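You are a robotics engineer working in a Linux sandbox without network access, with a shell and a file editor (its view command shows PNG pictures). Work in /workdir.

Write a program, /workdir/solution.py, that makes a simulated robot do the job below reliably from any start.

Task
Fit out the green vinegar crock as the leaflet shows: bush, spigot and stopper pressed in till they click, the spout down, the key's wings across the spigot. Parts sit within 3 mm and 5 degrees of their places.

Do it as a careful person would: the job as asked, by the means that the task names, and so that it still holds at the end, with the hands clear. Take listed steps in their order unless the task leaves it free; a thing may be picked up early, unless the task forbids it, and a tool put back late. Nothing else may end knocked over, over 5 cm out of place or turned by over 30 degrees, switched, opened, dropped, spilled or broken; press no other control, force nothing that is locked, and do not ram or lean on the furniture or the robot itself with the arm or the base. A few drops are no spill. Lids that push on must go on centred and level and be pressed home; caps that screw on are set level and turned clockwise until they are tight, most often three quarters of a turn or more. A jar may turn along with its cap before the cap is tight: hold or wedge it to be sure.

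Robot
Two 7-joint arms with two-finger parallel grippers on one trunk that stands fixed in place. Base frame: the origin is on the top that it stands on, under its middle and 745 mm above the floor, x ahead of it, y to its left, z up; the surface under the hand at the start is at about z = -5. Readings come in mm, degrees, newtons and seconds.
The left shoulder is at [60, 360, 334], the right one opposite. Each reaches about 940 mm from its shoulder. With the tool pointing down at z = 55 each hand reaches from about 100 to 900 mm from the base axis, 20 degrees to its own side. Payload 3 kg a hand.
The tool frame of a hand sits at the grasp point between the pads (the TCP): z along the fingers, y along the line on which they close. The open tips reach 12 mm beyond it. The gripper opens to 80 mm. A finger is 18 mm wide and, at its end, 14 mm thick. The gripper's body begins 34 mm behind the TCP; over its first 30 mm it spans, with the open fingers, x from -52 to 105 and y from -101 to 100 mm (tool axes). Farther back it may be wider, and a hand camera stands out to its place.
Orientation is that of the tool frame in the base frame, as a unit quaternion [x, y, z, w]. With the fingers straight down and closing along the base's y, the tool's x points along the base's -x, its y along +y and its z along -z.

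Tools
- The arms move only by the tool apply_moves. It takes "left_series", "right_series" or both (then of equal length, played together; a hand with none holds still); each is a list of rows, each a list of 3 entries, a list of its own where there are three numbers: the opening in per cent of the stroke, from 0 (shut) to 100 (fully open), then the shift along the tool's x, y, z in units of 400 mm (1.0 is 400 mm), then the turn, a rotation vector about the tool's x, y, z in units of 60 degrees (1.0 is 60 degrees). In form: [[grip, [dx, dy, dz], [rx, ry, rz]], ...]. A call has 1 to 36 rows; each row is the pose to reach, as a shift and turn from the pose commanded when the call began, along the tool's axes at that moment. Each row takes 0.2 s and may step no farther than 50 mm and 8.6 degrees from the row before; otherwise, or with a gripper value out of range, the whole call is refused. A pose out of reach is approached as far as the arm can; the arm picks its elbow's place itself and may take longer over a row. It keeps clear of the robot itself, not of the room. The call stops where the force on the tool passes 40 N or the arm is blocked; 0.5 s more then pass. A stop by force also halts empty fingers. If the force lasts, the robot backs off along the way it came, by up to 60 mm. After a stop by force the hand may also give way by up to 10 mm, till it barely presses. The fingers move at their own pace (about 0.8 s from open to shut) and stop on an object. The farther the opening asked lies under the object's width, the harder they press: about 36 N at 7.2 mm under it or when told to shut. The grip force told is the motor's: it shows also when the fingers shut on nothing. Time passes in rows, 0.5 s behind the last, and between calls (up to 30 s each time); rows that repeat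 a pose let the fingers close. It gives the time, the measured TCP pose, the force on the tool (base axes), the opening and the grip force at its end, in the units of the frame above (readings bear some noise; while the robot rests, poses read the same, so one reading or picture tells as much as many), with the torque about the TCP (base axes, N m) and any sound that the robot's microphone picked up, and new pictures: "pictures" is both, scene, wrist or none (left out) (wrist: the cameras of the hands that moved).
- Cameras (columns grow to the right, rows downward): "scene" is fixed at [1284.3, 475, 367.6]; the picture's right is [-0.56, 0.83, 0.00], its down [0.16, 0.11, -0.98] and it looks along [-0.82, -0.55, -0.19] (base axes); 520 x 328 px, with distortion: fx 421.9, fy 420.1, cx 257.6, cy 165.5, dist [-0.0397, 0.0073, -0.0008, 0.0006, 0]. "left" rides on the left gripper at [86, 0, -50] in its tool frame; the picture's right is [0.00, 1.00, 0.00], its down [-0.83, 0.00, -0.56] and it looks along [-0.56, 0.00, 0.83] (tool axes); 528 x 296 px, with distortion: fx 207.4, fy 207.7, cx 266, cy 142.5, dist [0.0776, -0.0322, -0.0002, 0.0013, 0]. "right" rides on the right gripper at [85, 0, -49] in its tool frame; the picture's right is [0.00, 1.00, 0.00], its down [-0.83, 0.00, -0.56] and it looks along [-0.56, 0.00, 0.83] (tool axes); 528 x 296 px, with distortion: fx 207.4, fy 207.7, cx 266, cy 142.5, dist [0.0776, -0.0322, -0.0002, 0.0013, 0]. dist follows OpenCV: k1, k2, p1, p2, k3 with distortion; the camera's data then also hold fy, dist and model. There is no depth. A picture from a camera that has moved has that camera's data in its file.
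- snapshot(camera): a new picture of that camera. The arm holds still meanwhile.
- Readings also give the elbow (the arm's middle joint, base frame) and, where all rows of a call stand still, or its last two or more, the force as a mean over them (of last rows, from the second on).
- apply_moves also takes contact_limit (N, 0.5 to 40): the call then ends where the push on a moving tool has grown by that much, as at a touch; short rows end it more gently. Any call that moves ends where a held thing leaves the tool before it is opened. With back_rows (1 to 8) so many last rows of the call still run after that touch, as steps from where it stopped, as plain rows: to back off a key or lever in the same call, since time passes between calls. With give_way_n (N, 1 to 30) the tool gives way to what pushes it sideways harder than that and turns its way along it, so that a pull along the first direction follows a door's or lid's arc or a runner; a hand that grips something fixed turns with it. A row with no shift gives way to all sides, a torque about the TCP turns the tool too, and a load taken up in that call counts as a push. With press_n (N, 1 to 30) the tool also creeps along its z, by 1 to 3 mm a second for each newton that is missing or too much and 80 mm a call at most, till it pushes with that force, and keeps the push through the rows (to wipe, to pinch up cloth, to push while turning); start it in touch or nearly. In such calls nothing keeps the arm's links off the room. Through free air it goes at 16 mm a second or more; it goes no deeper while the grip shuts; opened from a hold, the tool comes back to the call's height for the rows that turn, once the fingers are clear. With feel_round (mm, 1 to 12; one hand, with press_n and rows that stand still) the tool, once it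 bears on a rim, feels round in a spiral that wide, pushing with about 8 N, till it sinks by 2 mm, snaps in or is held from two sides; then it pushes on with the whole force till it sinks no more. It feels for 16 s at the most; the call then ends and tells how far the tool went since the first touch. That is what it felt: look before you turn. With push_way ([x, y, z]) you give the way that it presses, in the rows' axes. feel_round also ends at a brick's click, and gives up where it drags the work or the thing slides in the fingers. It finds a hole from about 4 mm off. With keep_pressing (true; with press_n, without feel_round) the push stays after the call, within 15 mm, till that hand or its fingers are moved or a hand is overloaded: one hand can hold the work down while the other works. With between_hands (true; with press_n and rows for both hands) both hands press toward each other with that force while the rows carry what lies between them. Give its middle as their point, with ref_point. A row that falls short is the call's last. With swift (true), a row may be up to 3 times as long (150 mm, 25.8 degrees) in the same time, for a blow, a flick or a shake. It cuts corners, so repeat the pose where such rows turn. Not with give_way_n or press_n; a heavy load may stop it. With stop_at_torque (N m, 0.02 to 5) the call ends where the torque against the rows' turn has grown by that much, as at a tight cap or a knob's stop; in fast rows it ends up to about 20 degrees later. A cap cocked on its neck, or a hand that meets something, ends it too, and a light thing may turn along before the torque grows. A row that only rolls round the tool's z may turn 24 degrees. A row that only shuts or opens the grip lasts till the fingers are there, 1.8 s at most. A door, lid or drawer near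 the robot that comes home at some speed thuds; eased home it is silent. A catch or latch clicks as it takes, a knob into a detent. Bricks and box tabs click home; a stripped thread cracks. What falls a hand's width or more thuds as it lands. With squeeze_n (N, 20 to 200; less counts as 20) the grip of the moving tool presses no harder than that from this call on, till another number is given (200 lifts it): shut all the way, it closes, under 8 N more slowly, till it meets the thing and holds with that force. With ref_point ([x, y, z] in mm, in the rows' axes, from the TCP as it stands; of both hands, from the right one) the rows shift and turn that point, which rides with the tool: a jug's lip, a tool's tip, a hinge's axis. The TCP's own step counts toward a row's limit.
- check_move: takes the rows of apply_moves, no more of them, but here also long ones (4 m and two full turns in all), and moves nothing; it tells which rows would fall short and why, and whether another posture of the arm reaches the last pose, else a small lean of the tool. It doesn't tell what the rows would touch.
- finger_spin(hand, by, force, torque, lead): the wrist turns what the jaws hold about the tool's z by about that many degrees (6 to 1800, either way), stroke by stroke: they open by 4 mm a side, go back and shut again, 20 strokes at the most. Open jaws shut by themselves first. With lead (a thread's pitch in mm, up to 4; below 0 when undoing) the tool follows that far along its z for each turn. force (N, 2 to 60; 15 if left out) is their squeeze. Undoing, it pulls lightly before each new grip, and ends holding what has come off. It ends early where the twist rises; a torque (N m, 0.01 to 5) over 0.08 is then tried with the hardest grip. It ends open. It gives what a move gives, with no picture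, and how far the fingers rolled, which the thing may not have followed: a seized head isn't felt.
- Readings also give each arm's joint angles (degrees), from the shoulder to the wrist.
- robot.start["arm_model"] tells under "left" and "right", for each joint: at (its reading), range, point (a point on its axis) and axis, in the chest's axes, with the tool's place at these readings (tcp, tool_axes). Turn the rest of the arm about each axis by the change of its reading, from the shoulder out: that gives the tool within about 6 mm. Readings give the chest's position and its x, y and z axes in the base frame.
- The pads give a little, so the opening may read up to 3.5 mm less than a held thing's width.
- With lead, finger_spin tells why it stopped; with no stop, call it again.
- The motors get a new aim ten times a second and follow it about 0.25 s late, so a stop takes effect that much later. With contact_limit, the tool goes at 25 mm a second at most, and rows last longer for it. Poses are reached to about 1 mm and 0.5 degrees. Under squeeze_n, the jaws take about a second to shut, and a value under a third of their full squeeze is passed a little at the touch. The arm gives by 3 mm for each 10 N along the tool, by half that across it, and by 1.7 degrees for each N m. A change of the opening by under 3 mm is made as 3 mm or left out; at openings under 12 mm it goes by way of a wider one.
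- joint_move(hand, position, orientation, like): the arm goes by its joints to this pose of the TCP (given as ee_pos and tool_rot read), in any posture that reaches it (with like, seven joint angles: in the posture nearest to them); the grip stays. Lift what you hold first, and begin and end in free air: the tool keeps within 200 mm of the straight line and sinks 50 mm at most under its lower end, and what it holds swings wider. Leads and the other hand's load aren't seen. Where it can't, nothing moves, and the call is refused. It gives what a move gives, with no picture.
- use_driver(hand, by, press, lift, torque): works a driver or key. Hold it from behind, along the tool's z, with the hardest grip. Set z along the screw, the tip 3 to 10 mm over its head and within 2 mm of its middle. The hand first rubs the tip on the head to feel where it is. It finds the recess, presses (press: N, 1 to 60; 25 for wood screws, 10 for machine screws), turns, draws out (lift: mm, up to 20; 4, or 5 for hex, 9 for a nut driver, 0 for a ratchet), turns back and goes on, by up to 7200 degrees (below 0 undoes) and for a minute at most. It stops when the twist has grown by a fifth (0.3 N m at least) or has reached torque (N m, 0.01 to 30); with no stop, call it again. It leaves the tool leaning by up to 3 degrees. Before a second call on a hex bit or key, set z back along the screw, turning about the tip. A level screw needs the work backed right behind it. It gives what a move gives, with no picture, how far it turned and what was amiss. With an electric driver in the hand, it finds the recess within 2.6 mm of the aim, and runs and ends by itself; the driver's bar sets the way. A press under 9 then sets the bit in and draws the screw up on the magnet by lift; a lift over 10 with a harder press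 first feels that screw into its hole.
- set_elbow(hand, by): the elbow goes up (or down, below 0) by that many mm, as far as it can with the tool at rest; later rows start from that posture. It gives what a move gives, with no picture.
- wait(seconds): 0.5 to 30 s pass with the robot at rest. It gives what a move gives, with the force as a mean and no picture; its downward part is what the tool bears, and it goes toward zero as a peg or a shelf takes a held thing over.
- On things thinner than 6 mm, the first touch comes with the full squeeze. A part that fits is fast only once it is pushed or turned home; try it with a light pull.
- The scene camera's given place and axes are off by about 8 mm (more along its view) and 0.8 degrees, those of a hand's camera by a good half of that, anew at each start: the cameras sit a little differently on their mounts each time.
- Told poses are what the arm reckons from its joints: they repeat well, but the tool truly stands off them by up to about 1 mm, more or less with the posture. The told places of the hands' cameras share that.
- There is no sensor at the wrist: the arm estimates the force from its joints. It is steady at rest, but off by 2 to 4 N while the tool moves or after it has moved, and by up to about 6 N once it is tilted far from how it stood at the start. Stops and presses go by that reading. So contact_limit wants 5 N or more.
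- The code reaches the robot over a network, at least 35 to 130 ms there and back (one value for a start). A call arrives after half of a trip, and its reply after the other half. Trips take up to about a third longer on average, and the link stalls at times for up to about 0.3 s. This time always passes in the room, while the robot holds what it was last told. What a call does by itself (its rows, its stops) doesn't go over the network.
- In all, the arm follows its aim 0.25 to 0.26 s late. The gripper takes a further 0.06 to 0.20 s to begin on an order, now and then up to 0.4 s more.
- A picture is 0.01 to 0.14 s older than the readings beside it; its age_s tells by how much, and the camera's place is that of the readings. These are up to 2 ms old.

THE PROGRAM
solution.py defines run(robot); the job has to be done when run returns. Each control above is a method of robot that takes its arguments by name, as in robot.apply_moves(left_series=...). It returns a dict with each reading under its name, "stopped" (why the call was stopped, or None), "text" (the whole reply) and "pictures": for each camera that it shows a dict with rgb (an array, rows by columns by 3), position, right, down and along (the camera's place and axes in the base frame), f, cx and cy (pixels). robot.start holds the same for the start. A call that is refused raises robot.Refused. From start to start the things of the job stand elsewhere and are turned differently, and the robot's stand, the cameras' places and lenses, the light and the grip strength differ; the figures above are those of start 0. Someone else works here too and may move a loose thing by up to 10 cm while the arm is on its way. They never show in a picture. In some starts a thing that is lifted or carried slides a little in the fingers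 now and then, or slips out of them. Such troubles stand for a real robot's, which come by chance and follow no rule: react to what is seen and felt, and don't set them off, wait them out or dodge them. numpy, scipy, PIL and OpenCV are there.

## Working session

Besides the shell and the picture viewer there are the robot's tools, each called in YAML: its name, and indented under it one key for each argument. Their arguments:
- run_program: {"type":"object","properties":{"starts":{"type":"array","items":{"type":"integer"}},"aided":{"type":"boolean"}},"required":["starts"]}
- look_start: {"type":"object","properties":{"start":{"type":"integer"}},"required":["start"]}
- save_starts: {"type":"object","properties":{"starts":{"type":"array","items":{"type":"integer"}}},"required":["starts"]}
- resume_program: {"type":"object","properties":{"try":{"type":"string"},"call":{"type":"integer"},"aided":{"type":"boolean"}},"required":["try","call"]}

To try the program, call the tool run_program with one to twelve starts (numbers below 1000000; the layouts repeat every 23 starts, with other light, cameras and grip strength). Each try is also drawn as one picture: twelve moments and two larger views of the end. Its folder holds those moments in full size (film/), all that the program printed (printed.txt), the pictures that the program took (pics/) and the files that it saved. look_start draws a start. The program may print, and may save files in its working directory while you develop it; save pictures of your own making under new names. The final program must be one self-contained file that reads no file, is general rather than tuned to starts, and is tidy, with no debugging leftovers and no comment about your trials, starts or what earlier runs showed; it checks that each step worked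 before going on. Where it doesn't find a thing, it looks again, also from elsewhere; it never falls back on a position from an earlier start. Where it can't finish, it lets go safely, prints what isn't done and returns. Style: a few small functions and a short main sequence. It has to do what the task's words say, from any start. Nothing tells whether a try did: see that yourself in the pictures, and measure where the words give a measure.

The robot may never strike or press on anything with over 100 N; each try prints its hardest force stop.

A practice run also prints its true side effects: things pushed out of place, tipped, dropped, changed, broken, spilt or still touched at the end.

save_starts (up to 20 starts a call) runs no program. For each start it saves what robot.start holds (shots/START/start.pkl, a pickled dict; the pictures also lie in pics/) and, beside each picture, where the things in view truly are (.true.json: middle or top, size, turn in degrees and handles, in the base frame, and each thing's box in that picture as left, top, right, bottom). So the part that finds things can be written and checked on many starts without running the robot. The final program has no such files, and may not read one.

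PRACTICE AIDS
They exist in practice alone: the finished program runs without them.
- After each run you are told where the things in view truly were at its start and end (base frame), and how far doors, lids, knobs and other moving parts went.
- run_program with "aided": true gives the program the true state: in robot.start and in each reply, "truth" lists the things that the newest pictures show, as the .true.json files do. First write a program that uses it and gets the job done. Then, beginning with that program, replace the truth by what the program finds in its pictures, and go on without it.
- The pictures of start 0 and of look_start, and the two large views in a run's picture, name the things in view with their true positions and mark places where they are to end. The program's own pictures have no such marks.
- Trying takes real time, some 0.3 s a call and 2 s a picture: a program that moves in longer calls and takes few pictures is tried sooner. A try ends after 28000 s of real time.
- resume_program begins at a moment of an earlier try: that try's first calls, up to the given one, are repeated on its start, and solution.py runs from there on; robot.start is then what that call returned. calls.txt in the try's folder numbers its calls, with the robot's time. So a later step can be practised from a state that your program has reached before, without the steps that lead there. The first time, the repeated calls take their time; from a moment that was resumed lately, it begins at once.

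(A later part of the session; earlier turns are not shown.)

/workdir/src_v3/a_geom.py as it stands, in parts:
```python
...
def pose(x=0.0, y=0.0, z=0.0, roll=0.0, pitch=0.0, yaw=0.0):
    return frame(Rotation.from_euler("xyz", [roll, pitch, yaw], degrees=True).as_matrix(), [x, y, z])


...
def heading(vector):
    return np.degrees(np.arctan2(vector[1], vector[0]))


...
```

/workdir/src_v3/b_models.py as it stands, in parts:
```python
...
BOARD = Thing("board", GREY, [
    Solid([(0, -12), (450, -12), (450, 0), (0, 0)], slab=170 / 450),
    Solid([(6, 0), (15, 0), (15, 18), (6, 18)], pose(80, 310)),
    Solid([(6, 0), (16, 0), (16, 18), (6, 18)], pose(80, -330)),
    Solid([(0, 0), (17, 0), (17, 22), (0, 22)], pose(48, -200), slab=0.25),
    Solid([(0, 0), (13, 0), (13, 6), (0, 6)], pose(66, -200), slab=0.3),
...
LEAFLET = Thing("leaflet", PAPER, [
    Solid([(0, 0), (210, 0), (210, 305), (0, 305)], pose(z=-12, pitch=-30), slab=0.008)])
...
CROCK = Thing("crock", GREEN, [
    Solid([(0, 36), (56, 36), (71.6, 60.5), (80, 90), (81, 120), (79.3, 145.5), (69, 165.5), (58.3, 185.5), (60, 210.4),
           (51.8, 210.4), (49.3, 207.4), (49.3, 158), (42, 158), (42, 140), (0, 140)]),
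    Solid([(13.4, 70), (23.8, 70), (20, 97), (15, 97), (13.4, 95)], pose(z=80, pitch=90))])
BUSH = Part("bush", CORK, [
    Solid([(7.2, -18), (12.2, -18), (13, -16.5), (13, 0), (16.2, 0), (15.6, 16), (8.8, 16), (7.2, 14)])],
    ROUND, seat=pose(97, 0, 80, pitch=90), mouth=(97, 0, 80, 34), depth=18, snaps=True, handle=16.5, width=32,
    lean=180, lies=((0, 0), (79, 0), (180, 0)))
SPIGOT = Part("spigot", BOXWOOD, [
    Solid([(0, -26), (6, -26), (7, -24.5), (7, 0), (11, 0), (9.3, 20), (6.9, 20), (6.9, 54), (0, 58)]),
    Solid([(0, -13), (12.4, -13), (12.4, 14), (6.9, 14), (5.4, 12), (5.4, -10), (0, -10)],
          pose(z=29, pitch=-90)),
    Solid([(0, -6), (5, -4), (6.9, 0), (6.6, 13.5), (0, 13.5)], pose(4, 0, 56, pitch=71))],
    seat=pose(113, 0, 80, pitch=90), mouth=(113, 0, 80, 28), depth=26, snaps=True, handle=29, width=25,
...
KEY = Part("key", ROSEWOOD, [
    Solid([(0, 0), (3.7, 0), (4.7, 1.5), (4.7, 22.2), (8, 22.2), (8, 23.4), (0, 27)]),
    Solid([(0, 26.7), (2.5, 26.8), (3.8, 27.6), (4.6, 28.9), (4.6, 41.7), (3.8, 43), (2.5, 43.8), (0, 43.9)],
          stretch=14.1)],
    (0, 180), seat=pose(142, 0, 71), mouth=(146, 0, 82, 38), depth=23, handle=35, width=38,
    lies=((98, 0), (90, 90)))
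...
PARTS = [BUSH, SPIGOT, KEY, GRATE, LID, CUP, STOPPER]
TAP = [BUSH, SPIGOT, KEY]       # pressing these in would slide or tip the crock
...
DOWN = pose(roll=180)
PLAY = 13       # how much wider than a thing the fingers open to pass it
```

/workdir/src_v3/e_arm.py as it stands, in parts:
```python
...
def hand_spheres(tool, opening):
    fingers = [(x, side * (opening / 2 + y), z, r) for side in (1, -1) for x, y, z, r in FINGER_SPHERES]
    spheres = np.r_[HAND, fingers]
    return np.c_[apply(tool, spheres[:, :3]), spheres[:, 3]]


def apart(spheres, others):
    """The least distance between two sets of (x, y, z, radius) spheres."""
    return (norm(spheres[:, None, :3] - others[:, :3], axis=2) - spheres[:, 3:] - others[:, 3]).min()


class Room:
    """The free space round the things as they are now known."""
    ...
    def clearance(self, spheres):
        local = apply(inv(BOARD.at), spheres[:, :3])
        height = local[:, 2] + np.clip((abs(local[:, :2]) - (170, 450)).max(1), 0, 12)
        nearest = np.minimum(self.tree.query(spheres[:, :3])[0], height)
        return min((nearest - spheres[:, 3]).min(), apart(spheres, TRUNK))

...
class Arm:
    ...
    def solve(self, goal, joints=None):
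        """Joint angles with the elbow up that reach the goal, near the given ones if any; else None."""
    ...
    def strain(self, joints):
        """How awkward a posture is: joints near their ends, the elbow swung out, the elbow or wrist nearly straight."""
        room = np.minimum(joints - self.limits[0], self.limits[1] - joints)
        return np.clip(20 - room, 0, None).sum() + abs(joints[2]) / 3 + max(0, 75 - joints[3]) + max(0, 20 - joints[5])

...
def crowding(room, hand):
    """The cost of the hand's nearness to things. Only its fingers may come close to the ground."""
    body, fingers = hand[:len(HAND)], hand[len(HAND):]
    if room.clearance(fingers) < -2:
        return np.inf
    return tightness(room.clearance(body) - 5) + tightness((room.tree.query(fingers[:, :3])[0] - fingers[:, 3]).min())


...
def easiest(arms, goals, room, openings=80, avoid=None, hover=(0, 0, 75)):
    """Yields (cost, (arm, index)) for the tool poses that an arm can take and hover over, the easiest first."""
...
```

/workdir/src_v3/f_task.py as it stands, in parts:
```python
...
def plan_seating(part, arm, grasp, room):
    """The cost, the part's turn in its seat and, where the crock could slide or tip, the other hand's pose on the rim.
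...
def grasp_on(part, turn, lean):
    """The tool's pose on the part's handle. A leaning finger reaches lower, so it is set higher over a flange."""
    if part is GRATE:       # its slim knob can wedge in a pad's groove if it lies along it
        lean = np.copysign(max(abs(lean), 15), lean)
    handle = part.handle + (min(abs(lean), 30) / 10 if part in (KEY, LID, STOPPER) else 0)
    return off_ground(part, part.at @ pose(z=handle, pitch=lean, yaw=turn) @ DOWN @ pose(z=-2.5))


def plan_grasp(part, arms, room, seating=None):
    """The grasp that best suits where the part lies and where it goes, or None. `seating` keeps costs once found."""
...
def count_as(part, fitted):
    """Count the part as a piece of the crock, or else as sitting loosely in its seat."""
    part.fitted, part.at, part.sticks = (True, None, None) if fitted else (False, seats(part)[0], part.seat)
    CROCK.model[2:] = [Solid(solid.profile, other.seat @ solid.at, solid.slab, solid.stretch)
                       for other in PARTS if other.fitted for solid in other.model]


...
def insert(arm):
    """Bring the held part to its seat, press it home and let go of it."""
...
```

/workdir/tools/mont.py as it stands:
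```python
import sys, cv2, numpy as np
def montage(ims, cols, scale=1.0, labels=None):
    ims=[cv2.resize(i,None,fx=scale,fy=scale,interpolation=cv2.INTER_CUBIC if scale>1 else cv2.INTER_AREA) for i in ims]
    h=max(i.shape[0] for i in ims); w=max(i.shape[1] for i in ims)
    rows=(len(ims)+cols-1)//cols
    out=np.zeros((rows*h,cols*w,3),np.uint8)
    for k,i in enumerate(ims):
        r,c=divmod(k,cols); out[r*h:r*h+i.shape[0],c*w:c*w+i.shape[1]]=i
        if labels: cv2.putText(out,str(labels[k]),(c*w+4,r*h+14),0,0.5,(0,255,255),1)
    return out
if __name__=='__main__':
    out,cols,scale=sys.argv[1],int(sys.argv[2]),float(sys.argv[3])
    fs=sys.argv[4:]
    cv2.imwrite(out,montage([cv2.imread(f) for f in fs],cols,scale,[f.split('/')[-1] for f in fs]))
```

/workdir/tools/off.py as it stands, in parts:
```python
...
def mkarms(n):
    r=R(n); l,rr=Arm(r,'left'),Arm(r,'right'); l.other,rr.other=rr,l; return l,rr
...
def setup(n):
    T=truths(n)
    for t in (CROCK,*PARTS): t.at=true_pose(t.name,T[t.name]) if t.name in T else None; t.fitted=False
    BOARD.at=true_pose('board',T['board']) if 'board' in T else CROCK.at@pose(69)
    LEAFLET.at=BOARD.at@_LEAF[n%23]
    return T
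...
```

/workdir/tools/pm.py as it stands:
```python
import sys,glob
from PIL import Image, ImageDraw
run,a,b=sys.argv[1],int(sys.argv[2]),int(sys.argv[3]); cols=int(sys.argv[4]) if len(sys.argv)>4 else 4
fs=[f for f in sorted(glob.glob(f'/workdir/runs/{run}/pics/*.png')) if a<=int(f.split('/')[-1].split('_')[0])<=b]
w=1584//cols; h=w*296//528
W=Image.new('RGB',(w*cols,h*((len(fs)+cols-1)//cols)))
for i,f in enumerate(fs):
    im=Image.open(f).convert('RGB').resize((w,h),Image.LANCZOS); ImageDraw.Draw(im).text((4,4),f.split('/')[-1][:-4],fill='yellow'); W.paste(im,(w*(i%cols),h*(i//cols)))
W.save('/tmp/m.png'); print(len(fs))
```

View /workdir/runs/072_start125/film.png

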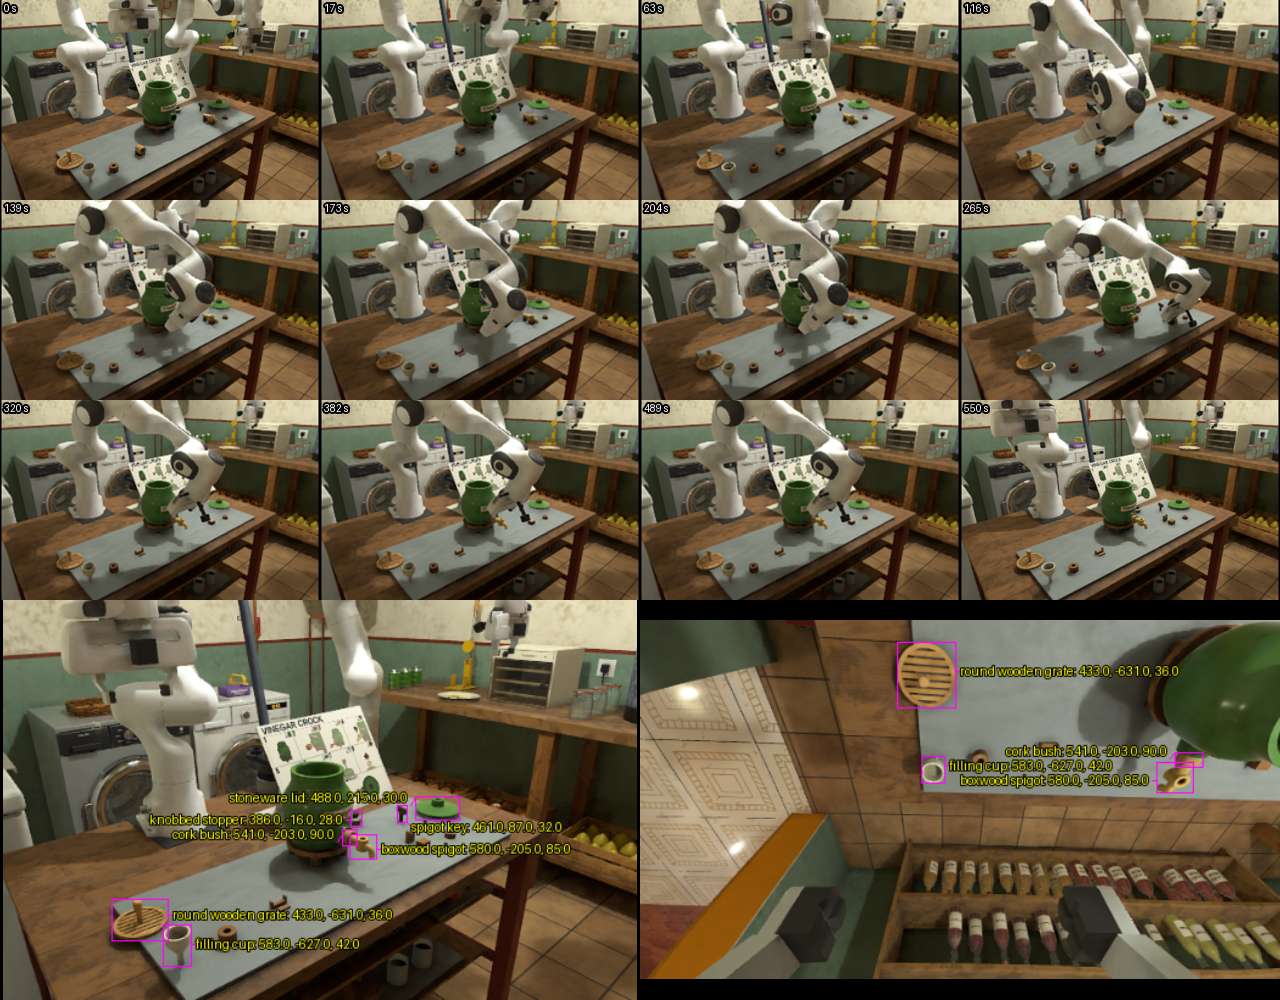

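```bash
cd /workdir && ls runs/072_start125 runs/072_start125/pics | head -120 | tr '\n' ' '; tail -40 runs/072_start125/calls.txt | cut -c1-200; cat tools/off.py
```

```text
runs/072_start125: calls.txt film film.png pics printed.txt solution.py  runs/072_start125/pics: 000_left.json 000_left.png 000_right.json 000_right.png 000_scene.json 000_scene.png 003_left.json 003_left.png 006_left.json 006_left.png 008_left.json 008_left.png 009_left.json 009_left.png 013_right.json 013_right.png 015_right.json 015_right.png 018_right.json 018_right.png 019_right.json 019_right.png 028_left.json 028_left.png 037_right.json 037_right.png 039_right.json 039_right.png 045_right.json 045_right.png 050_right.json 050_right.png 053_right.json 053_right.png 056_right.json 056_right.png 060_right.json 060_right.png 069_left.json 069_left.png 074_right.json 074_right.png 076_right.json 076_right.png 081_right.json 081_right.png 121_right.json 121_right.png 124_right.json 124_right.png 146_right.json 146_right.png 148_right.json 148_right.png 151_right.json 151_right.png 155_right.json 155_right.png 160_right.json 160_right.png 162_right.json 162_right.png 168_right.json 168_right.png 180_right.json 180_right.png 182_right.json 182_right.png 158 320.4 s apply_moves
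159 328.2 s apply_moves
160 333.8 s apply_moves
161 341.6 s apply_moves
162 347.2 s apply_moves
163 354.9 s apply_moves
164 360.5 s apply_moves
165 368.3 s apply_moves
166 373.9 s apply_moves
167 381.7 s apply_moves
168 387.3 s apply_moves
169 395.0 s apply_moves
170 400.9 s apply_moves
171 408.6 s apply_moves
172 414.2 s apply_moves
173 422.0 s apply_moves
174 427.6 s apply_moves
175 435.4 s apply_moves
176 441.0 s apply_moves
177 448.7 s apply_moves
178 454.3 s apply_moves
179 462.1 s apply_moves
180 467.7 s apply_moves
181 475.5 s apply_moves
182 481.0 s apply_moves
183 488.8 s apply_moves
184 494.4 s apply_moves
185 502.2 s apply_moves
186 507.8 s apply_moves
187 515.6 s apply_moves
188 521.2 s apply_moves
189 529.0 s apply_moves
190 534.6 s apply_moves
191 537.2 s apply_moves
192 538.4 s apply_moves
193 539.3 s apply_moves
194 539.5 s check_move
195 547.3 s apply_moves
196 548.7 s apply_moves
197 549.6 s apply_moves
import sys; sys.path.insert(0,'/workdir/tools')
from shape import *
import shape
_LEAF=pickle.load(open('/workdir/tools/leaf.pkl','rb'))
_BASE=list(CROCK.model)
class R:
    def __init__(s,n): s.start=pickle.load(open(f'/workdir/shots/{n}/start.pkl','rb'))
def mkarms(n):
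    r=R(n); l,rr=Arm(r,'left'),Arm(r,'right'); l.other,rr.other=rr,l; return l,rr
def truths(n):
    T={}
    for f in glob.glob(f'/workdir/shots/{n}/pics/*.true.json'):
        for t in json.load(open(f))['things']:
            k=t['name'].split()[-1]
            if k=='board' and 'crock' not in t['name']: continue
            if t['name'] in ('spigot key','round wooden grate','stoneware lid','filling cup','cork bush','boxwood spigot','knobbed stopper','stoneware crock','leaflet','crock parts board'): T[k]=t
    return T
def setup(n):
    T=truths(n)
    for t in (CROCK,*PARTS): t.at=true_pose(t.name,T[t.name]) if t.name in T else None; t.fitted=False
    BOARD.at=true_pose('board',T['board']) if 'board' in T else CROCK.at@pose(69)
    LEAFLET.at=BOARD.at@_LEAF[n%23]
    return T
THINGS={t.name:t for t in (BOARD,LEAFLET,CROCK,*PARTS)}
NAMES=('spigot key','round wooden grate','stoneware lid','filling cup','cork bush','boxwood spigot','knobbed stopper','stoneware crock','crock parts board')
def snap(f,state=True,mask=True):
    """view of a pickled snapshot; restores the program's state at that moment"""
    if not f.endswith('.pkl'): r,n=f.split(':'); f=glob.glob(f'/workdir/runs/{r}/?_{int(n):03d}.pkl')[0]
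    d=pickle.load(open(f,'rb')); s=d['side']; l=d['last']; st=d['state']
    if state:
        for k,a in st['at'].items(): THINGS[k].at=a
        if 'leaflet' not in st['at'] and BOARD.at is not None: LEAFLET.at=BOARD.at@_LEAF[int(f.split('start')[1].split('/')[0])%23]
        CROCK.model=_BASE+[Solid(s.profile,q.seat@s.at,s.slab,s.stretch) for q in PARTS if q.name in st.get('fitted',()) for s in q.model]
        for p in PARTS: p.fitted=p.name in st.get('fitted',()); p.sticks=inv(CROCK.at)@p.at if p.name in st['started'] and p.at is not None else None
    ld=THINGS.get(st['load'])
    v=View(d['pic'],frame(Rotation.from_quat(l[s+'_tool_rot']).as_matrix(),l[s+'_ee_pos']),l[s+'_gripper_width'],pose() if st['mount'] is None else st['mount'],ld if mask else None,st['hold'])
    v.side=s; v.n=int(f[-7:-4]); v.truth={t['name'].split()[-1]:t for t in d['truth'] or [] if t['name'] in NAMES}; v.ld=ld; v.hold=st['hold']; v.mount=st['mount']; v.f=f; v.last=l; return v
def snaps(run): return sorted(glob.glob(f'/workdir/runs/{run}/?_*.pkl'),key=lambda f:f[-7:])
import re
def events(runs,pat):
    """(run, match, numbers of the preceding snapshots)"""
    for run in runs:
        ns=[]
        for l in open(f'/workdir/runs/{run}/log.txt'):
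            if re.match(r'\d+ snapshot',l): ns.append(int(l.split()[0]))
            m=re.match(pat,l)
            if m: yield run,m,ns[:]
def allruns(*pre): return [p.split('/')[-1] for q in pre for p in sorted(glob.glob(f'/workdir/runs/{q}*'))]
def plot(sets,out='/workdir/v/f3.png'):
    im=np.full((480,1000,3),255,np.uint8)
    for f in (lambda p:(int(270-p[1]*.38),int(400-p[0]*.38)),lambda p:(int(640+p[0]*.38),int(400-p[2]*.38))):
        for t in (BOARD,CROCK,*PARTS):
            if t.at is not None:
                for p in apply(t.at,t.cloud[::3]): cv2.circle(im,f(p),0,(0,120,0))
        for S,c in zip(sets,((255,0,0),(0,0,255),(0,170,200),(150,150,150))):
            for s in S: cv2.circle(im,f(s),int(s[3]*.38),c,1,cv2.LINE_AA)
    cv2.imwrite(out,im)
```

```bash
cd /workdir && ./mk.sh && cat src/z_dbg.py src/y_truth.py | head -70
```

```text
# ---- development harness (never part of the final program)
import pickle as _pk, traceback as _tb, re as _re
class _Spy:
    def __init__(s, r): s.r=r; s.start=r.start; s.Refused=r.Refused; s.n=0; s.log=open('log.txt','w'); s.truth={}; s.see(r.start); s.last=r.start
    def see(s, rep):
        if rep.get('truth') or not hasattr(s,'fresh'): s.fresh=[t['name'].split()[-1] for t in rep.get('truth') or []]
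        for t in rep.get('truth') or []:
            k=t['name'].split()[-1]; o=s.truth.get(k); s.truth[k]=t
            P={p.name:p for p in PARTS}.get(k)
            if o and k not in('flap','board','wall','bar') and norm(np.subtract(o['centre'],t['centre']))>4 and not (P and (P.at is None or P.started) and s.n>34):
                s.log.write(f"# MOVED {k} {o['centre']} -> {t['centre']} yaw {o.get('yaw')}->{t.get('yaw')} tilt {t.get('tilt')}\n")
    def __getattr__(s, name):
        f=getattr(s.r,name)
        def call(**k):
            rep=f(**k); s.n+=1; s.see(rep)
            side='left' if 'left_series' in k or 'left' in (k.get('hand'),k.get('camera')) else 'right'
            o={a:(np.round(b,2).tolist() if isinstance(b,list) else b) for a,b in k.items() if 'series' not in a}
            line=f'{s.n} {name} {side} {o}'
            if side+'_ee_pos' in rep:
                s.last=rep
                line+=f" t={rep['t']} p={rep[side+'_ee_pos']} F={rep[side+'_wrist_force']} w={rep[side+'_gripper_width']}/{rep[side+'_gripper_force']} q={np.round(rep[side+'_joint angles']).astype(int).tolist()}"
            extra=[l for l in rep['text'].split('\n') if not _re.match(r't:|left_|right_|chest|taken|\w+ joints allow',l)]
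            s.log.write(line+' '+' | '.join(extra)+'\n'); s.log.flush()
            if name=='snapshot':
                _pk.dump(dict(pic=rep['pictures'][k['camera']],truth=rep.get('truth'),side=side,state=dict(at={t.name:t.at for t in (BOARD,LEAFLET,CROCK,*PARTS)},started=[p.name for p in PARTS if p.started],fitted=[p.name for p in PARTS if p.fitted],mount=_arms[side].mount,hold=_arms[side].hold,load=_arms[side].load and _arms[side].load.name),last={a:b for a,b in s.last.items() if a not in('pictures','truth')}),open(f'{side[0]}_{s.n:03d}.pkl','wb'))
            return rep
        return call
def note(*a):
    _spy.log.write('# '+' '.join(str(np.round(x,2)) if isinstance(x,(np.ndarray,float,np.floating)) else str(x) for x in a)+'\n'); _spy.log.flush()
_run=run
_arms={}; _init=Arm.__init__
def _init2(s,r,side): _init(s,r,side); _arms[side]=s
Arm.__init__=_init2
def run(robot):
    global _spy
    _spy=_Spy(robot)
    np.set_printoptions(suppress=True,linewidth=200)
    try: _run(_spy)
    except Exception as e: print(' < '.join(f'{f.name}:{f.lineno}' for f in _tb.extract_tb(e.__traceback__)[:0:-1]), repr(e)[:300])


def true_pose(name,t,z0=None):
    c=t['centre']
    if name=='crock': return pose(*c[:2],t['foot_top_z'][0],yaw=t['yaw']-90)@pose(-8.5)
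    if name=='board': return pose(*c[:2],t['foot_top_z'][0]+12,yaw=t['yaw']-90)
    if name=='bush': return pose(*c,yaw=t['yaw']-90)@pose(1,pitch=90)
    if name=='spigot': return pose(*c,yaw=t['yaw']-90)@pose(-20.5,0,3.4,pitch=90)
    return pose(*c[:2],t['foot_top_z'][0],yaw=t['yaw']-90 if name=='key' else 0)
def check(thing,label,*more,at=None,look=None):
    if look is not None and _spy.truth: look.look()
    at=thing.at if at is None else at
    if at is None: return note('CHECK',label,thing.name,'none')
    if thing.name not in _spy.fresh: return note('CHECK',label,thing.name,'at',at[:3,3],*more)
    t=_spy.truth[thing.name]; mid={'crock':[8.2,0,105],'bush':[0,0,-1],'spigot':[3.4,0,20.5],'key':[0,0,22],'grate':[0,0,26],'lid':[0,0,20],'cup':[0,0,32],'stopper':[0,0,18.5]}[thing.name]
    e=apply(at,mid)-t['centre']; yaw=heading(at[:3,2] if thing.name in('bush','spigot') else at[:3,0])
    note('CHECK',label,thing.name,'err',e.round(1),*(['yaw',round((yaw-t['yaw']+180)%180-90,1)] if thing.name in('crock','bush','spigot','key') else []),'tilt',t['tilt'],*more)
```

run_program:
  starts: [125,121]
  aided: true

```text
start 125: the program ran to its end; ended at 1241 s after 587 calls; force stops 0; side effects: none; picture: runs/073_start125/film.png
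truly, at the start (base frame, mm): spigot key middle [462.0, 87.0, 32.0], turned 168.0 degrees; round wooden grate middle [434.0, -630.0, 36.0], turned -94.0 degrees; stoneware lid middle [488.0, 215.0, 30.0], turned -116.0 degrees; filling cup middle [583.0, -626.0, 42.0], turned -20.0 degrees; cork bush middle [564.0, -405.0, 32.0], turned 88.0 degrees; boxwood spigot middle [589.0, 4.0, 38.0], turned 88.0 degrees; knobbed stopper middle [386.0, -16.0, 28.0], turned -41.0 degrees; stoneware crock middle [454.0, -201.0, 115.0], turned 88.0 degrees; crock parts board middle [514.0, -203.0, 20.0], turned 88.0 degrees
truly, at the end (base frame, mm): spigot key middle [582.0, -206.0, 103.0], turned -91.0 degrees; stoneware lid middle [439.0, -203.0, 231.0], turned -27.0 degrees; filling cup middle [440.0, -203.0, 253.0], turned -80.0 degrees; cork bush middle [537.0, -205.0, 90.0], turned 88.0 degrees; boxwood spigot middle [574.0, -206.0, 86.0], turned 88.0 degrees; knobbed stopper middle [440.0, -203.0, 289.0], turned -162.0 degrees
truly, parts that move: brown carton left bottom flap turns from 90 (shut) to 0 (open) degrees: 0 at the start, 0 to 0 on the way, 0 at the end; brown carton front bottom flap turns from 90 (shut) to 0 (open) degrees: 0 at the start, 0 to 0 on the way, 0 at the end; brown carton back bottom flap turns from 90 (shut) to 0 (open) degrees: 0 at the start, 0 to 0 on the way, 0 at the end
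spigot: the spigot has turned in the fingers
spigot: the spigot did not go into its hole

start 121: the program ran to its end; ended at 786 s after 421 calls; force stops 0; side effects: none; picture: runs/073_start121/film.png
truly, at the start (base frame, mm): spigot key middle [607.0, 220.0, 25.0], turned -122.0 degrees; round wooden grate middle [304.0, -288.0, 29.0], turned 173.0 degrees; stoneware lid middle [674.0, 372.0, 23.0], turned -166.0 degrees; filling cup middle [113.0, -44.0, 35.0], turned -90.0 degrees; cork bush middle [332.0, -139.0, 25.0], turned 44.0 degrees; boxwood spigot middle [632.0, 139.0, 32.0], turned 44.0 degrees; knobbed stopper middle [516.0, 260.0, 21.0], turned -153.0 degrees; stoneware crock middle [393.0, 84.0, 108.0], turned 44.0 degrees; leaflet middle [396.0, 476.0, 123.0], turned 47.0 degrees; crock parts board middle [435.0, 41.0, 13.0], turned 44.0 degrees
truly, at the end (base frame, mm): spigot key middle [490.0, -7.0, 97.0], turned -133.0 degrees; stoneware lid middle [387.0, 91.0, 224.0], turned 180.0 degrees; filling cup middle [388.0, 90.0, 246.0], turned -133.0 degrees; cork bush middle [457.0, 24.0, 83.0], turned 47.0 degrees; boxwood spigot middle [485.0, -2.0, 79.0], turned 47.0 degrees; knobbed stopper middle [388.0, 90.0, 282.0], turned 13.0 degrees; leaflet middle [396.0, 476.0, 123.0], turned 47.0 degrees
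```

```bash
cd /workdir && ./lg 073_start125 | awk '/===== spigot/,/===== key/' | cut -c1-170
```

```text
# ===== spigot
# cost 367.99
# cost 367.99
# plan spigot right 60.0 plan_grasp 25 True
# travel left 1 0 0.8 (80, (0, 0, 0, 0, 0, 0, 0))
# travel right 1 0 0.8 (80, (0, 0, 0, 0, 0, 0, 0))
# track spigot 0.83 0.63
# hover spigot err [-0.4 0.1 -0.1] yaw -0.1 tilt 90
# track spigot 0.82 0.77
# near spigot err [-0.5 0. -0.2] yaw -0.1 tilt 90
# slid 3.5 [ 1.13 -0.08 0.4 ] [-0.04 1.53 -0.06] 0.48 0.63
# travel right 8 0 1.8 (180, (0, 0, 0, 0, 0, 0, 0))
# travel left 1 0 0.8 (80, (0, 0, 0, 0, 0, 0, 0))
# rim crock err [-1.7 0.4 -0.5] yaw 0.0 tilt 90 0.81 [-1.19 0.61 -0.43]
# slid 1.8 [ 0.1 -0.06 -1.02] [ 0.26 -6.14 0.48] 0.39 0.54
# TROUBLE the spigot has turned in the fingers
# CAUGHT
# CAUGHT
# CAUGHT
# CAUGHT
# CAUGHT
# CAUGHT
# CAUGHT
# CAUGHT
# CAUGHT
# CAUGHT
# CAUGHT
# CAUGHT
# CAUGHT
# CAUGHT
# CAUGHT
# CAUGHT
# travel left 1 0 0.8 (80, (0, 0, 0, 0, 0, 0, 0))
# travel right 3 0 1.41 (80, (0, -12, 0, 0, 0, 0, 0))
# slid 1.8 [ 0.28 -0.13 -0.03] [-0.06 0.29 -0.12] 0.57 0.57
# aim crock err [ 0.5 -0.3 -0.6] yaw -0.5 tilt 90 0.68 [ 0.02 -0.26 -0.53]
# slid inf [ 0.15 -0.07 0.09] [-0.15 0.55 -0.25] 0.59 0.59
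# before spigot err [-1.9 0.1 3.2] yaw -0.7 tilt 84
184 right {contact_limit: 7} t=517.3 p=[612.3, -202.5, 91.5] F=[3.6, -0.7, 0.8] w=25.0/33.5 q=[-9, 39, 27, 102, -12, 66, -158] stopped in row 5: TOUCH
# short 24.32
# press 9 2.21 2 [ 0.01 1.46 -4.6 ]
187 right {press_n: 8, feel_round: 4} t=536.4 p=[608.0, -205.6, 88.1] F=[10.5, -0.6, -3.2] w=25.0/34.0 q=[-9, 39, 26, 103, -13, 65, -157] the right tool went since the fi
# press 9 2.3 0 [-0. -0.44 -7.3 ]
# short 20.06
# TROUBLE the spigot did not go into its hole
# travel right 7 0 1.8 (180, (0, 0, 0, 0, 0, 0, 0))
191 right {contact_limit: 5} t=545.4 p=[596.9, 3.6, 53.4] F=[1.0, -0.7, 4.4] w=25.0/34.1 q=[9, 55, 29, 82, -12, 69, -141] stopped in row 14: TOUCH
# travel right 1 0 0.8 (80, (0, 0, 0, 0, 0, 0, 0))
# cost 373.18
# cost 373.18
# plan spigot right 75.0 plan_grasp 25 True
# travel right 1 0 0.8 (80, (0, 0, 0, 0, 0, 0, 0))
# track spigot 0.86 0.65
# hover spigot err [-0.4 0. -0.3] yaw 0.5 tilt 90
# track spigot 0.84 0.64
# near spigot err [-0.3 0. -0.1] yaw 0.5 tilt 90
# slid 3.5 [ 1.37 -0.14 -0.87] [-0.04 -0.02 -0.08] 0.63 0.63
# travel right 1 0 0.8 (80, (0, 0, 0, 0, 0, 0, 0))
# slid 1.8 [-0.04 0.29 -0.83] [ 0.14 -2.96 0.64] 0.53 0.53
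# aim crock err [-0.7 -0.1 -0.9] yaw 0.6 tilt 90 0.71 [-4.28 -1.73 -0.27]
# slid inf [-0.2 0.2 -0.05] [ 0.14 -1.24 0.6 ] 0.63 0.63
# before spigot err [-1.6 0.5 0.4] yaw 0.1 tilt 90
223 right {contact_limit: 7} t=615.0 p=[584.4, -206.3, 92.0] F=[2.7, -0.4, 0.1] w=25.0/34.1 q=[-8, 30, 24, 116, -10, 51, -157] stopped in row 14: TOUCH
# short 0.72
# press 9 1.45 2 [ 0.05 2.08 -0. ]
# short 0.62
# press 9 1.45 0 [ 0.05 2.08 -0. ]
# press 2 -1.87 1 [0.03 1.39 0.6 ]
# short 0.61 1
# seated [1.44 0.31 1.33] [ 0.06 -0.04 -1.46] 0.49
# nominal spigot err [-2.5 -0.1 0.7] yaw 0.6 tilt 92
# travel right 1 0 0.8 (80, (0, 0, 0, 0, 0, 0, 0))
# cost 341.06
# plan spigot right 45.0 plan_grasp 25 True
# travel right 1 0 0.8 (80, (0, 0, 0, 0, 0, 0, 0))
# track spigot 0.77 0.61
# hover spigot err [-0.9 0.3 -0.7] yaw 0.4 tilt 92
# near spigot err [-0.8 0.3 -0.6] yaw 0.2 tilt 92
# travel left 1 0 0.8 (80, (0, 0, 0, 0, 0, 0, 0))
# rim crock err [-1.7 -0.3 -0.6] yaw 0.6 tilt 90 0.8 [-0.91 0.83 0.3 ]
# press 22 0.9 8 [-1. 3.4 0. ]
277 right {} t=709.0 p=[584.2, -206.0, 90.5] F=[22.6, 4.4, 1.5] w=24.4/33.9 q=[-8, 50, 26, 85, -6, 93, -158] heard: snap
# press 33 12.39 7 [0.1 4.19 0.1 ]
# press 2 -1.28 3 [ 0.02 0.98 -0.4 ]
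# short -1.11 2
# seated [-0.93 1.4 -0.48] [-0.21 1.24 0.77] 0.54
# nominal spigot err [ 0.5 -1.1 -0.3] yaw -0.4 tilt 90
# press 0 -1.4 4 [ 0.7 -2.7 0. ]
# travel right 1 0 0.8 (80, (0, 0, 0, 0, 0, 0, 0))
# ===== key
```

```bash
cd /workdir && python3 tools/pm.py 072_start125 146 182 3; cat runs/072_start125/pics/182_right.json | head -c 600
```

```text
9
{"position": [700.2, -177.0, 143.4], "right": [-0.0251, -0.9997, 0.0076], "down": [-0.4362, 0.0178, 0.8997], "along": [-0.8995, 0.0192, -0.4365], "f": 207.4, "cx": 266.0, "cy": 142.5, "fy": 207.7, "dist": [0.0776, -0.0322, -0.0002, 0.0013, 0], "model": "radial", "age_s": 0.05}
```

```bash
cd /workdir && awk '/TROUBLE the spigot has turned/,/travel left/' runs/073_start125/log.txt | cut -c1-200 | head -24; grep -B14 "TROUBLE the spigot has turned" runs/073_start125/log.txt | cut -c1-200; ./lg 073_start125 "leaflet|cost"
```

```text
# TROUBLE the spigot has turned in the fingers
137 apply_moves left {} t=277.7 p=[474.1, -153.9, 211.2] F=[1.6, 0.0, -1.7] w=24.1/0.1 q=[16, 24, 35, 117, -62, 24, 67] 
# CAUGHT
138 apply_moves left {} t=285.7 p=[474.1, -153.9, 211.1] F=[1.7, 0.0, -1.7] w=35.0/0.0 q=[16, 24, 35, 117, -62, 24, 67] 
139 apply_moves left {} t=291.3 p=[474.1, -153.9, 211.1] F=[1.7, 0.0, -1.7] w=35.0/0.0 q=[16, 24, 35, 117, -62, 24, 67] 
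# CAUGHT
140 apply_moves left {} t=299.1 p=[474.1, -153.9, 211.1] F=[1.6, -0.1, -1.6] w=35.0/0.1 q=[16, 24, 35, 117, -62, 24, 67] 
141 apply_moves left {} t=304.6 p=[474.1, -153.9, 211.1] F=[1.6, 0.1, -1.6] w=35.0/0.0 q=[16, 24, 35, 117, -62, 24, 67] 
# CAUGHT
142 apply_moves left {} t=312.4 p=[474.1, -153.9, 211.1] F=[1.6, 0.0, -1.6] w=35.0/0.0 q=[16, 24, 35, 117, -62, 24, 67] 
143 apply_moves left {} t=318.0 p=[474.1, -153.9, 211.1] F=[1.6, 0.0, -1.6] w=35.0/0.0 q=[16, 24, 35, 117, -62, 24, 67] 
# CAUGHT
144 apply_moves left {} t=325.8 p=[474.1, -153.9, 211.1] F=[1.5, -0.1, -1.7] w=35.0/0.1 q=[16, 24, 35, 117, -62, 24, 67] 
145 apply_moves left {} t=331.4 p=[474.1, -153.9, 211.1] F=[1.5, -0.1, -1.6] w=35.0/0.1 q=[16, 24, 35, 117, -62, 24, 67] 
# CAUGHT
146 apply_moves left {} t=339.1 p=[474.1, -153.9, 211.1] F=[1.5, -0.1, -1.7] w=35.0/0.1 q=[16, 24, 35, 117, -62, 24, 67] 
147 apply_moves left {} t=344.7 p=[474.1, -153.9, 211.1] F=[1.4, -0.1, -1.6] w=35.0/0.0 q=[16, 24, 35, 117, -62, 24, 67] 
# CAUGHT
148 apply_moves left {} t=352.5 p=[474.1, -153.9, 211.1] F=[1.3, -0.1, -1.6] w=35.0/0.1 q=[16, 24, 35, 117, -62, 24, 67] 
149 apply_moves left {} t=358.1 p=[474.0, -153.9, 211.1] F=[1.4, -0.1, -1.7] w=35.0/0.0 q=[16, 24, 35, 117, -62, 24, 67] 
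# CAUGHT
150 apply_moves left {} t=366.0 p=[474.1, -153.9, 211.1] F=[1.4, -0.1, -1.6] w=35.0/0.1 q=[16, 24, 35, 117, -62, 24, 67] 
151 apply_moves left {} t=371.6 p=[474.1, -153.9, 211.1] F=[1.4, -0.1, -1.6] w=35.0/0.1 q=[16, 24, 35, 117, -62, 24, 67] 
# CAUGHT
126 check_move left {} every row is in reach
# travel left 1 0 0.8 (80, (0, 0, 0, 0, 0, 0, 0))
127 apply_moves left {} t=263.6 p=[472.8, -154.2, 257.9] F=[1.2, 0.4, -2.3] w=40.0/0.0 q=[12, 19, 40, 118, -51, 25, 58] 
128 apply_moves left {} t=264.6 p=[474.2, -155.3, 257.0] F=[1.9, -0.5, -1.6] w=40.0/0.1 q=[13, 20, 39, 118, -52, 26, 58] 
129 snapshot left {'camera': 'left'} 
# CHECK rim crock err [-1.7  0.4 -0.5] yaw 0.0 tilt 90 0.81 [-1.19  0.61 -0.43]
130 apply_moves left {'contact_limit': 8} t=268.6 p=[473.9, -153.7, 211.2] F=[0.5, 0.2, -0.6] w=40.0/0.0 q=[16, 25, 36, 117, -62, 24, 67] 
131 apply_moves left {'squeeze_n': 60} t=270.6 p=[472.0, -154.8, 211.4] F=[-2.9, 0.6, -1.0] w=11.0/34.2 q=[16, 24, 36, 117, -61, 23, 66] 
132 apply_moves right {} t=271.8 p=[624.2, -236.9, 130.2] F=[1.9, 1.1, -0.9] w=25.0/34.2 q=[-12, 40, 27, 93, -9, 80, -160] 
133 snapshot right {'camera': 'right'} 
134 apply_moves right {} t=273.3 p=[626.4, -176.6, 129.3] F=[0.8, -0.6, 0.8] w=25.0/33.8 q=[-7, 43, 28, 89, -9, 81, -155] 
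135 snapshot right {'camera': 'right'} 
136 apply_moves right {} t=274.4 p=[625.2, -206.6, 130.7] F=[1.7, 1.2, -0.9] w=25.0/34.3 q=[-8, 41, 26, 91, -8, 80, -158] 
# slid 1.8 [ 0.1  -0.06 -1.02] [ 0.26 -6.14  0.48] 0.39 0.54
# TROUBLE the spigot has turned in the fingers
# leaflet 0.41 [-218.84 247.72]
# cost 399.5
# cost 399.5
# cost 367.99
# cost 367.99
# cost 373.18
# cost 373.18
# cost 341.06
# cost 255.83
# cost 255.83
# cost 294.16
# cost 148.07
# cost 148.07
# cost 147.98
# cost 141.86
# cost 89.28
# cost 89.28
# cost 71.09
# cost 71.09
# cost 137.44
# cost 137.44
```

View /tmp/m.png

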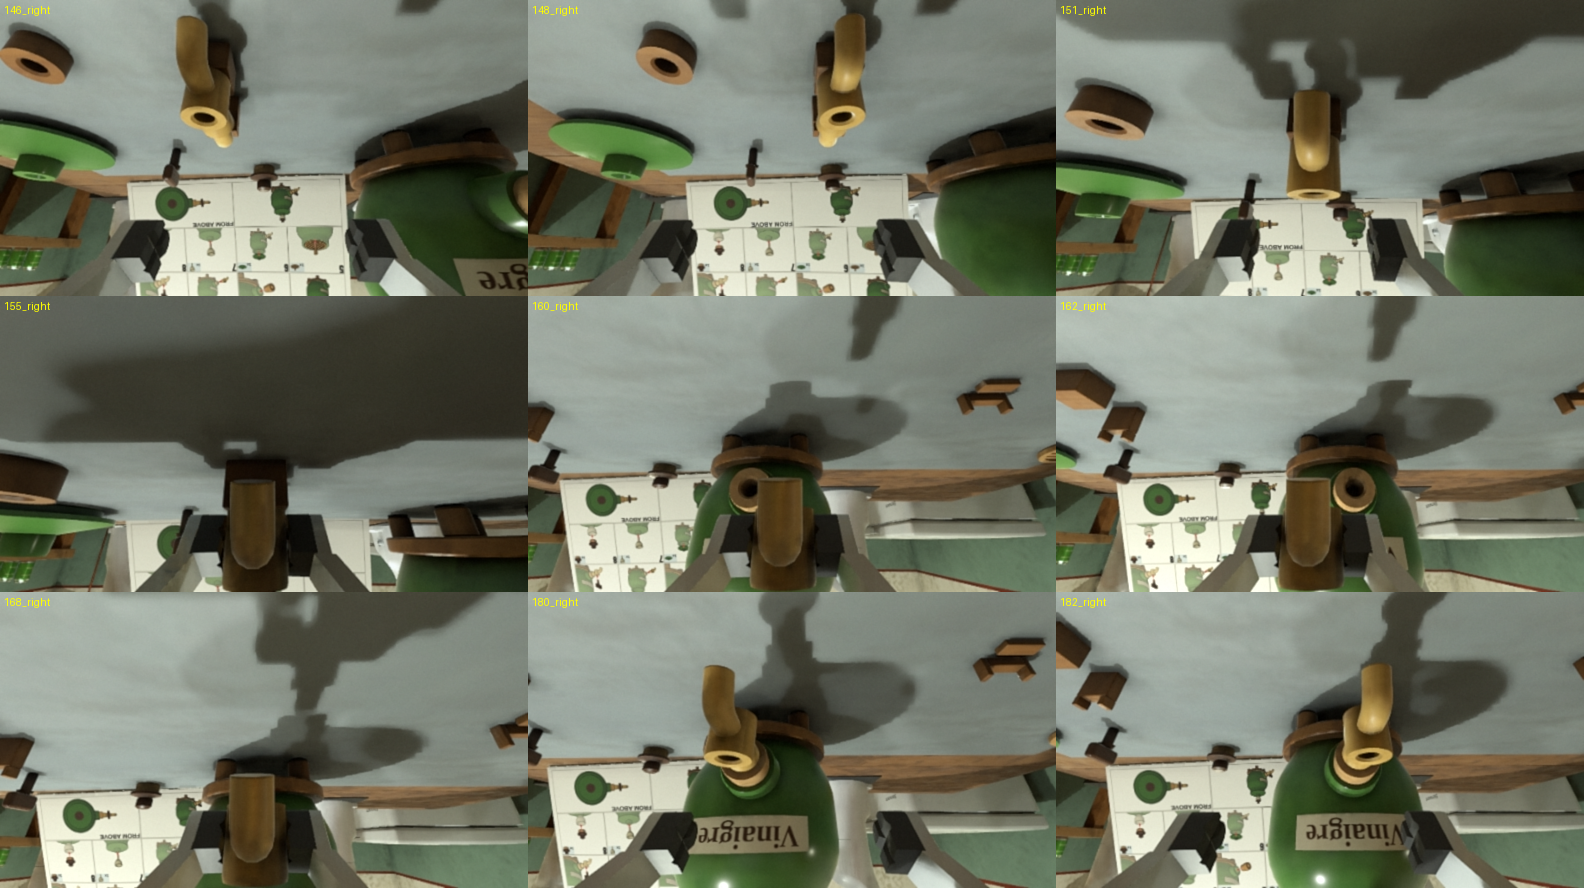

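```bash
cd /workdir && cat tools/shape.py | head -20; ls shots | sort -n | tr '\n' ' '; cat > /tmp/p1.py <<'EOF'
import sys,time; sys.path.insert(0,'/workdir/tools')
from off import *
costs=[]
shape.note=lambda *a: costs.append(a[1]) if a[0]=='cost' else None
rng=np.random.default_rng(0)
for n in map(int,sys.argv[1:]):
    setup(n); arms=mkarms(n); c0=CROCK.at.copy(); out=[]
    t0=time.time()
    for part in (BUSH,SPIGOT,KEY):
        row=[]
        for k in range(5):
            for p in PARTS: p.sticks=None
            CROCK.at=c0@pose(*(rng.uniform(-8,8,2) if k else (0,0)),yaw=rng.uniform(-2,2) if k else 0)
            for p in TAP:
                if TAP.index(p)<TAP.index(part): count_as(p,True)
            count_as(part,False)
            part.at=part.at@pose(z=3); 
            g=plan_grasp(part,arms,Room(part))
            row.append(f'{costs[-1]:4.0f}')
        out.append(part.name+' '+' '.join(row))
    print(n,' | '.join(out),round(time.time()-t0),flush=True)
    for p in PARTS: p.fitted=False; p.sticks=None
    CROCK.model[2:]=[]
EOF
(timeout 550 python3 /tmp/p1.py 10 0 1 2 3 4 5 6 7 8 9 11 > /tmp/o1 2>&1 & timeout 550 python3 /tmp/p1.py 12 13 14 15 16 17 18 19 20 21 22 > /tmp/o2 2>&1; wait); cat /tmp/o1 /tmp/o2
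```

```text
import sys,pickle,glob; sys.path.insert(0,'/workdir/tools')
from mont import montage
note=print
from scipy.optimize import least_squares
for f in ('a_geom','b_models','c_view','d_find','e_arm','f_task','y_truth'): exec(open(f'/workdir/src/{f}.py').read())
def mount(x): return frame(Rotation.from_rotvec(x[3:],degrees=True).as_matrix(),x[:3])
def oldview(n,x,run='005_start2'):
    d=pickle.load(open(f'/workdir/runs/{run}/{n}.pkl','rb')); return View(d['pic'],frame(d['pose'][1],d['pose'][0]),80,mount(np.array(x)))
def draw(v,items,size=330,pad=8):
    P=[]
    for model,at in items:
        p,a=outline(model,at,v.eye,[i for i in items if i[0] is not model]); P.append(v.project(apply(at,p)))
    lo=P[0].min(0).clip(0,[528,296]); hi=P[0].max(0).clip(0,[528,296]); c=(lo+hi)/2; h=(hi-lo).max()/2+pad; s=size/2/h
    M=np.array([[s,0,size/2-s*c[0]],[0,s,size/2-s*c[1]]])
    im=cv2.warpAffine(np.ascontiguousarray(v.lens['rgb'][:,:,::-1]),M,(size,size),flags=cv2.INTER_CUBIC); im=(255*(im/255.)**0.7).astype(np.uint8)
    for q in np.concatenate(P): cv2.circle(im,tuple(int(t) for t in np.round((q.clip(-999,999)@M[:,:2].T+M[:,2])*8)),6,(255,0,255),-1,cv2.LINE_AA,3)
    return im
def shapefit(build,par,views,free,reaches=(5,3,2,1.5,1.5),prior=3):
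    """build(par)->(model, pose or list of poses per view)"""
    par=dict(par)
0 1 2 3 4 5 6 7 8 9 10 11 12 13 14 15 16 17 18 19 20 21 22 23 24 25 96 101 10 bush  332  322  333  332  320 | spigot  305  324  304  303  304 | key  312  334  324  307  310 243
0 bush  283  283  282  283  284 | spigot  244  245  238  244  243 | key  248  245  250  245  250 271
12 bush  276  273  278  276  272 | spigot  229  232  230  228  230 | key  234  240  237  232  233 235
13 bush  276  276  276  276  276 | spigot  241  242  232  241  236 | key  239  235  242  236  243 256
```

save_starts:
  starts: [125]

```text
shots/125: start.pkl, pics/000_scene.true.json, pics/000_right.true.json, pics/000_left.true.json
```

```bash
cd /workdir && export OMP_NUM_THREADS=1 OPENBLAS_NUM_THREADS=1 && cat > /tmp/p2.py <<'EOF'
import sys,time; sys.path.insert(0,'/workdir/tools')
from off import *
shape.note=lambda *a: None
np.set_printoptions(suppress=True,precision=0,linewidth=200)
for n in (10,125):
    setup(n); arms=mkarms(n); print(n,CROCK.at[:3,3],heading(CROCK.at[:3,0]),(inv(BOARD.at)@LEAFLET.at)[:3,3],arms[0].zero,arms[1].zero,arms[0].shoulder,arms[1].shoulder)
count_as(BUSH,True); count_as(SPIGOT,False); SPIGOT.at=SPIGOT.at@pose(z=3)
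room=Room(SPIGOT)
for lean in range(-100,66,5):
    g=grasp_on(SPIGOT,0,lean)
    for arm in arms:
        c=next(easiest([arm],[SPIGOT.at@g],room,SPIGOT.width+PLAY),(np.inf,))[0]
        if c<np.inf:
            s=plan_seating(SPIGOT,arm,g,room)
            print(lean,arm.side,round(c),np.round(s[0]),None if s[2] is None else (round(heading(s[2][:3,3])),(s[2][:3,2]*100)))
EOF
python3 /tmp/p2.py
```

```text
10 [ 446. -201.    8.] -2.0 [-218.  247.    0.] [ 19.   5.   5. 100.  -0.  75.  24.] [  1.  -9.   3. 127.   1.  61.   4.] [ 60. 360. 334.] [  60. -360.  334.]
125 [ 446. -201.   10.] -2.0 [-218.  247.    0.] [ 11.   9.   6. 105.  -1.  66.  18.] [  3. -24.  -1. 129.  -1.  75.   2.] [ 60. 360. 334.] [  60. -360.  334.]
-95 left 158 inf None
-95 right 133 inf None
-90 left 120 inf None
-90 right 90 inf None
-85 left 114 inf None
-85 right 76 inf None
-80 left 119 inf None
-80 right 68 inf None
-75 right 63 inf None
-70 right 61 inf None
-65 right 61 inf None
-60 right 62 264.0 (60, array([ 43., -25., -87.]))
-55 right 62 inf None
-50 right 64 inf None
-45 right 65 269.0 (60, array([ 43., -25., -87.]))
-40 right 71 inf None
-35 right 85 inf None
-30 right 110 inf None
-25 right 167 inf None
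```

```bash
cd /workdir && export OMP_NUM_THREADS=1 OPENBLAS_NUM_THREADS=1 && cat > /tmp/p3.py <<'EOF'
import sys,time; sys.path.insert(0,'/workdir/tools')
from off import *
shape.note=lambda *a: None
np.set_printoptions(suppress=True,precision=0,linewidth=200)
n=125
setup(n); L,Rr=arms=mkarms(n)
count_as(BUSH,True); count_as(SPIGOT,False); SPIGOT.at=SPIGOT.at@pose(z=3)
room=Room(SPIGOT)
busys=[]
for lean in (-80,-70,-60,-50,-40):
    goal=SPIGOT.at@grasp_on(SPIGOT,0,lean)
    poses = [pose(z=z) @ goal @ pose(y=y) for y, z in ((0, 0), (-30, 35), (30, 35))]
    js=[Rr.solve(at) for at in poses]; print(lean,js[0])
    busys.append(np.concatenate([np.r_[hand_spheres(at, 80), Rr.links(j)] for at,j in zip(poses,js) if j is not None]))
for side in range(0,360,15):
  for flip in (90,270):
    for lean in range(-45,46,15):
        g=CROCK.at@pose(yaw=side) @ pose(54.5, 0, 202, yaw=flip) @ pose(pitch=lean) @ DOWN
        if crowding(room,hand_spheres(g,40))==np.inf: continue
        r=[]
        for goal in (g,pose(z=75)@g):
            j=L.solve(goal)
            if j is None: break
            links=L.links(j); body=np.r_[links[8:],hand_spheres(goal,40)]
            r.append([-L.strain(j),room.clearance(body[:-8])-5]+[apart(body,b)-20 for b in busys])
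        else:
            r=np.min(r,0)
            if r[2:].max()>-25 and r[1]>-10: print(side,flip,lean,r,j)
EOF
python3 /tmp/p3.py
```

```text
-80 [  17.   26.   -2.  119.    5.   44. -166.]
-70 [  16.   31.   -2.  110.    8.   58. -168.]
-60 [  15.   36.   -2.  101.    9.   72. -170.]
-50 [  14.   43.   -2.   90.   11.   86. -170.]
-40 [  13.   51.   -2.   78.   12.  100. -170.]
15 90 30 [ -4.   5. -86. -74. -62. -28. -24.] [ 44.  19.   7. 109.  24.  27. -46.]
30 90 30 [-12.   5. -75. -72. -48. -15. -11.] [ 44.  16.   7. 115.  11.  20. -21.]
45 90 15 [ -2.  14. -75. -55. -37. -24. -22.] [ 45.  17.   6. 107.  -4.  41.   7.]
45 90 30 [-13.   5. -68. -44. -16.  -2.   1.] [ 45.  14.   6. 118. -10.  18.  12.]
60 90 15 [ -2.  14. -58. -36. -29. -22. -19.] [ 46.  15.   6. 109. -10.  42.  27.]
60 90 30 [ -6.   5. -46. -14.   1.  -2.  -6.] [ 46.  12.   6. 119. -28.  22.  42.]
75 90 15 [ -2.  14. -49. -42. -24. -28. -26.] [ 47.  14.   6. 111. -15.  44.  46.]
75 90 30 [ -2.   5. -36. -22.  -5. -17. -24.] [ 48.  11.   6. 118. -37.  31.  65.]
75 270 -30 [ -2.   5. -74. -50. -31. -29. -24.] [  48.   11.    6.  118.  -37.   31. -115.]
165 90 -30 [-11.   5. -60. -44. -21. -23. -26.] [ 48.  11.   7. 117.  37.  39. 102.]
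165 270 30 [ -3.   5. -60. -44. -21. -23. -16.] [ 48.  11.   7. 117.  37.  39. -78.]
180 270 30 [ -3.   5. -48. -34. -13. -14. -10.] [ 51.  11.   7. 119.  33.  28. -60.]
195 270 30 [-11.   5. -41. -23.  -6.  -3. -24.] [ 53.  12.   7. 120.  20.  20. -35.]
210 270 30 [-14.   5. -36. -17. -16. -24. -46.] [ 54.  14.   6. 118.  -1.  18.  -2.]
```

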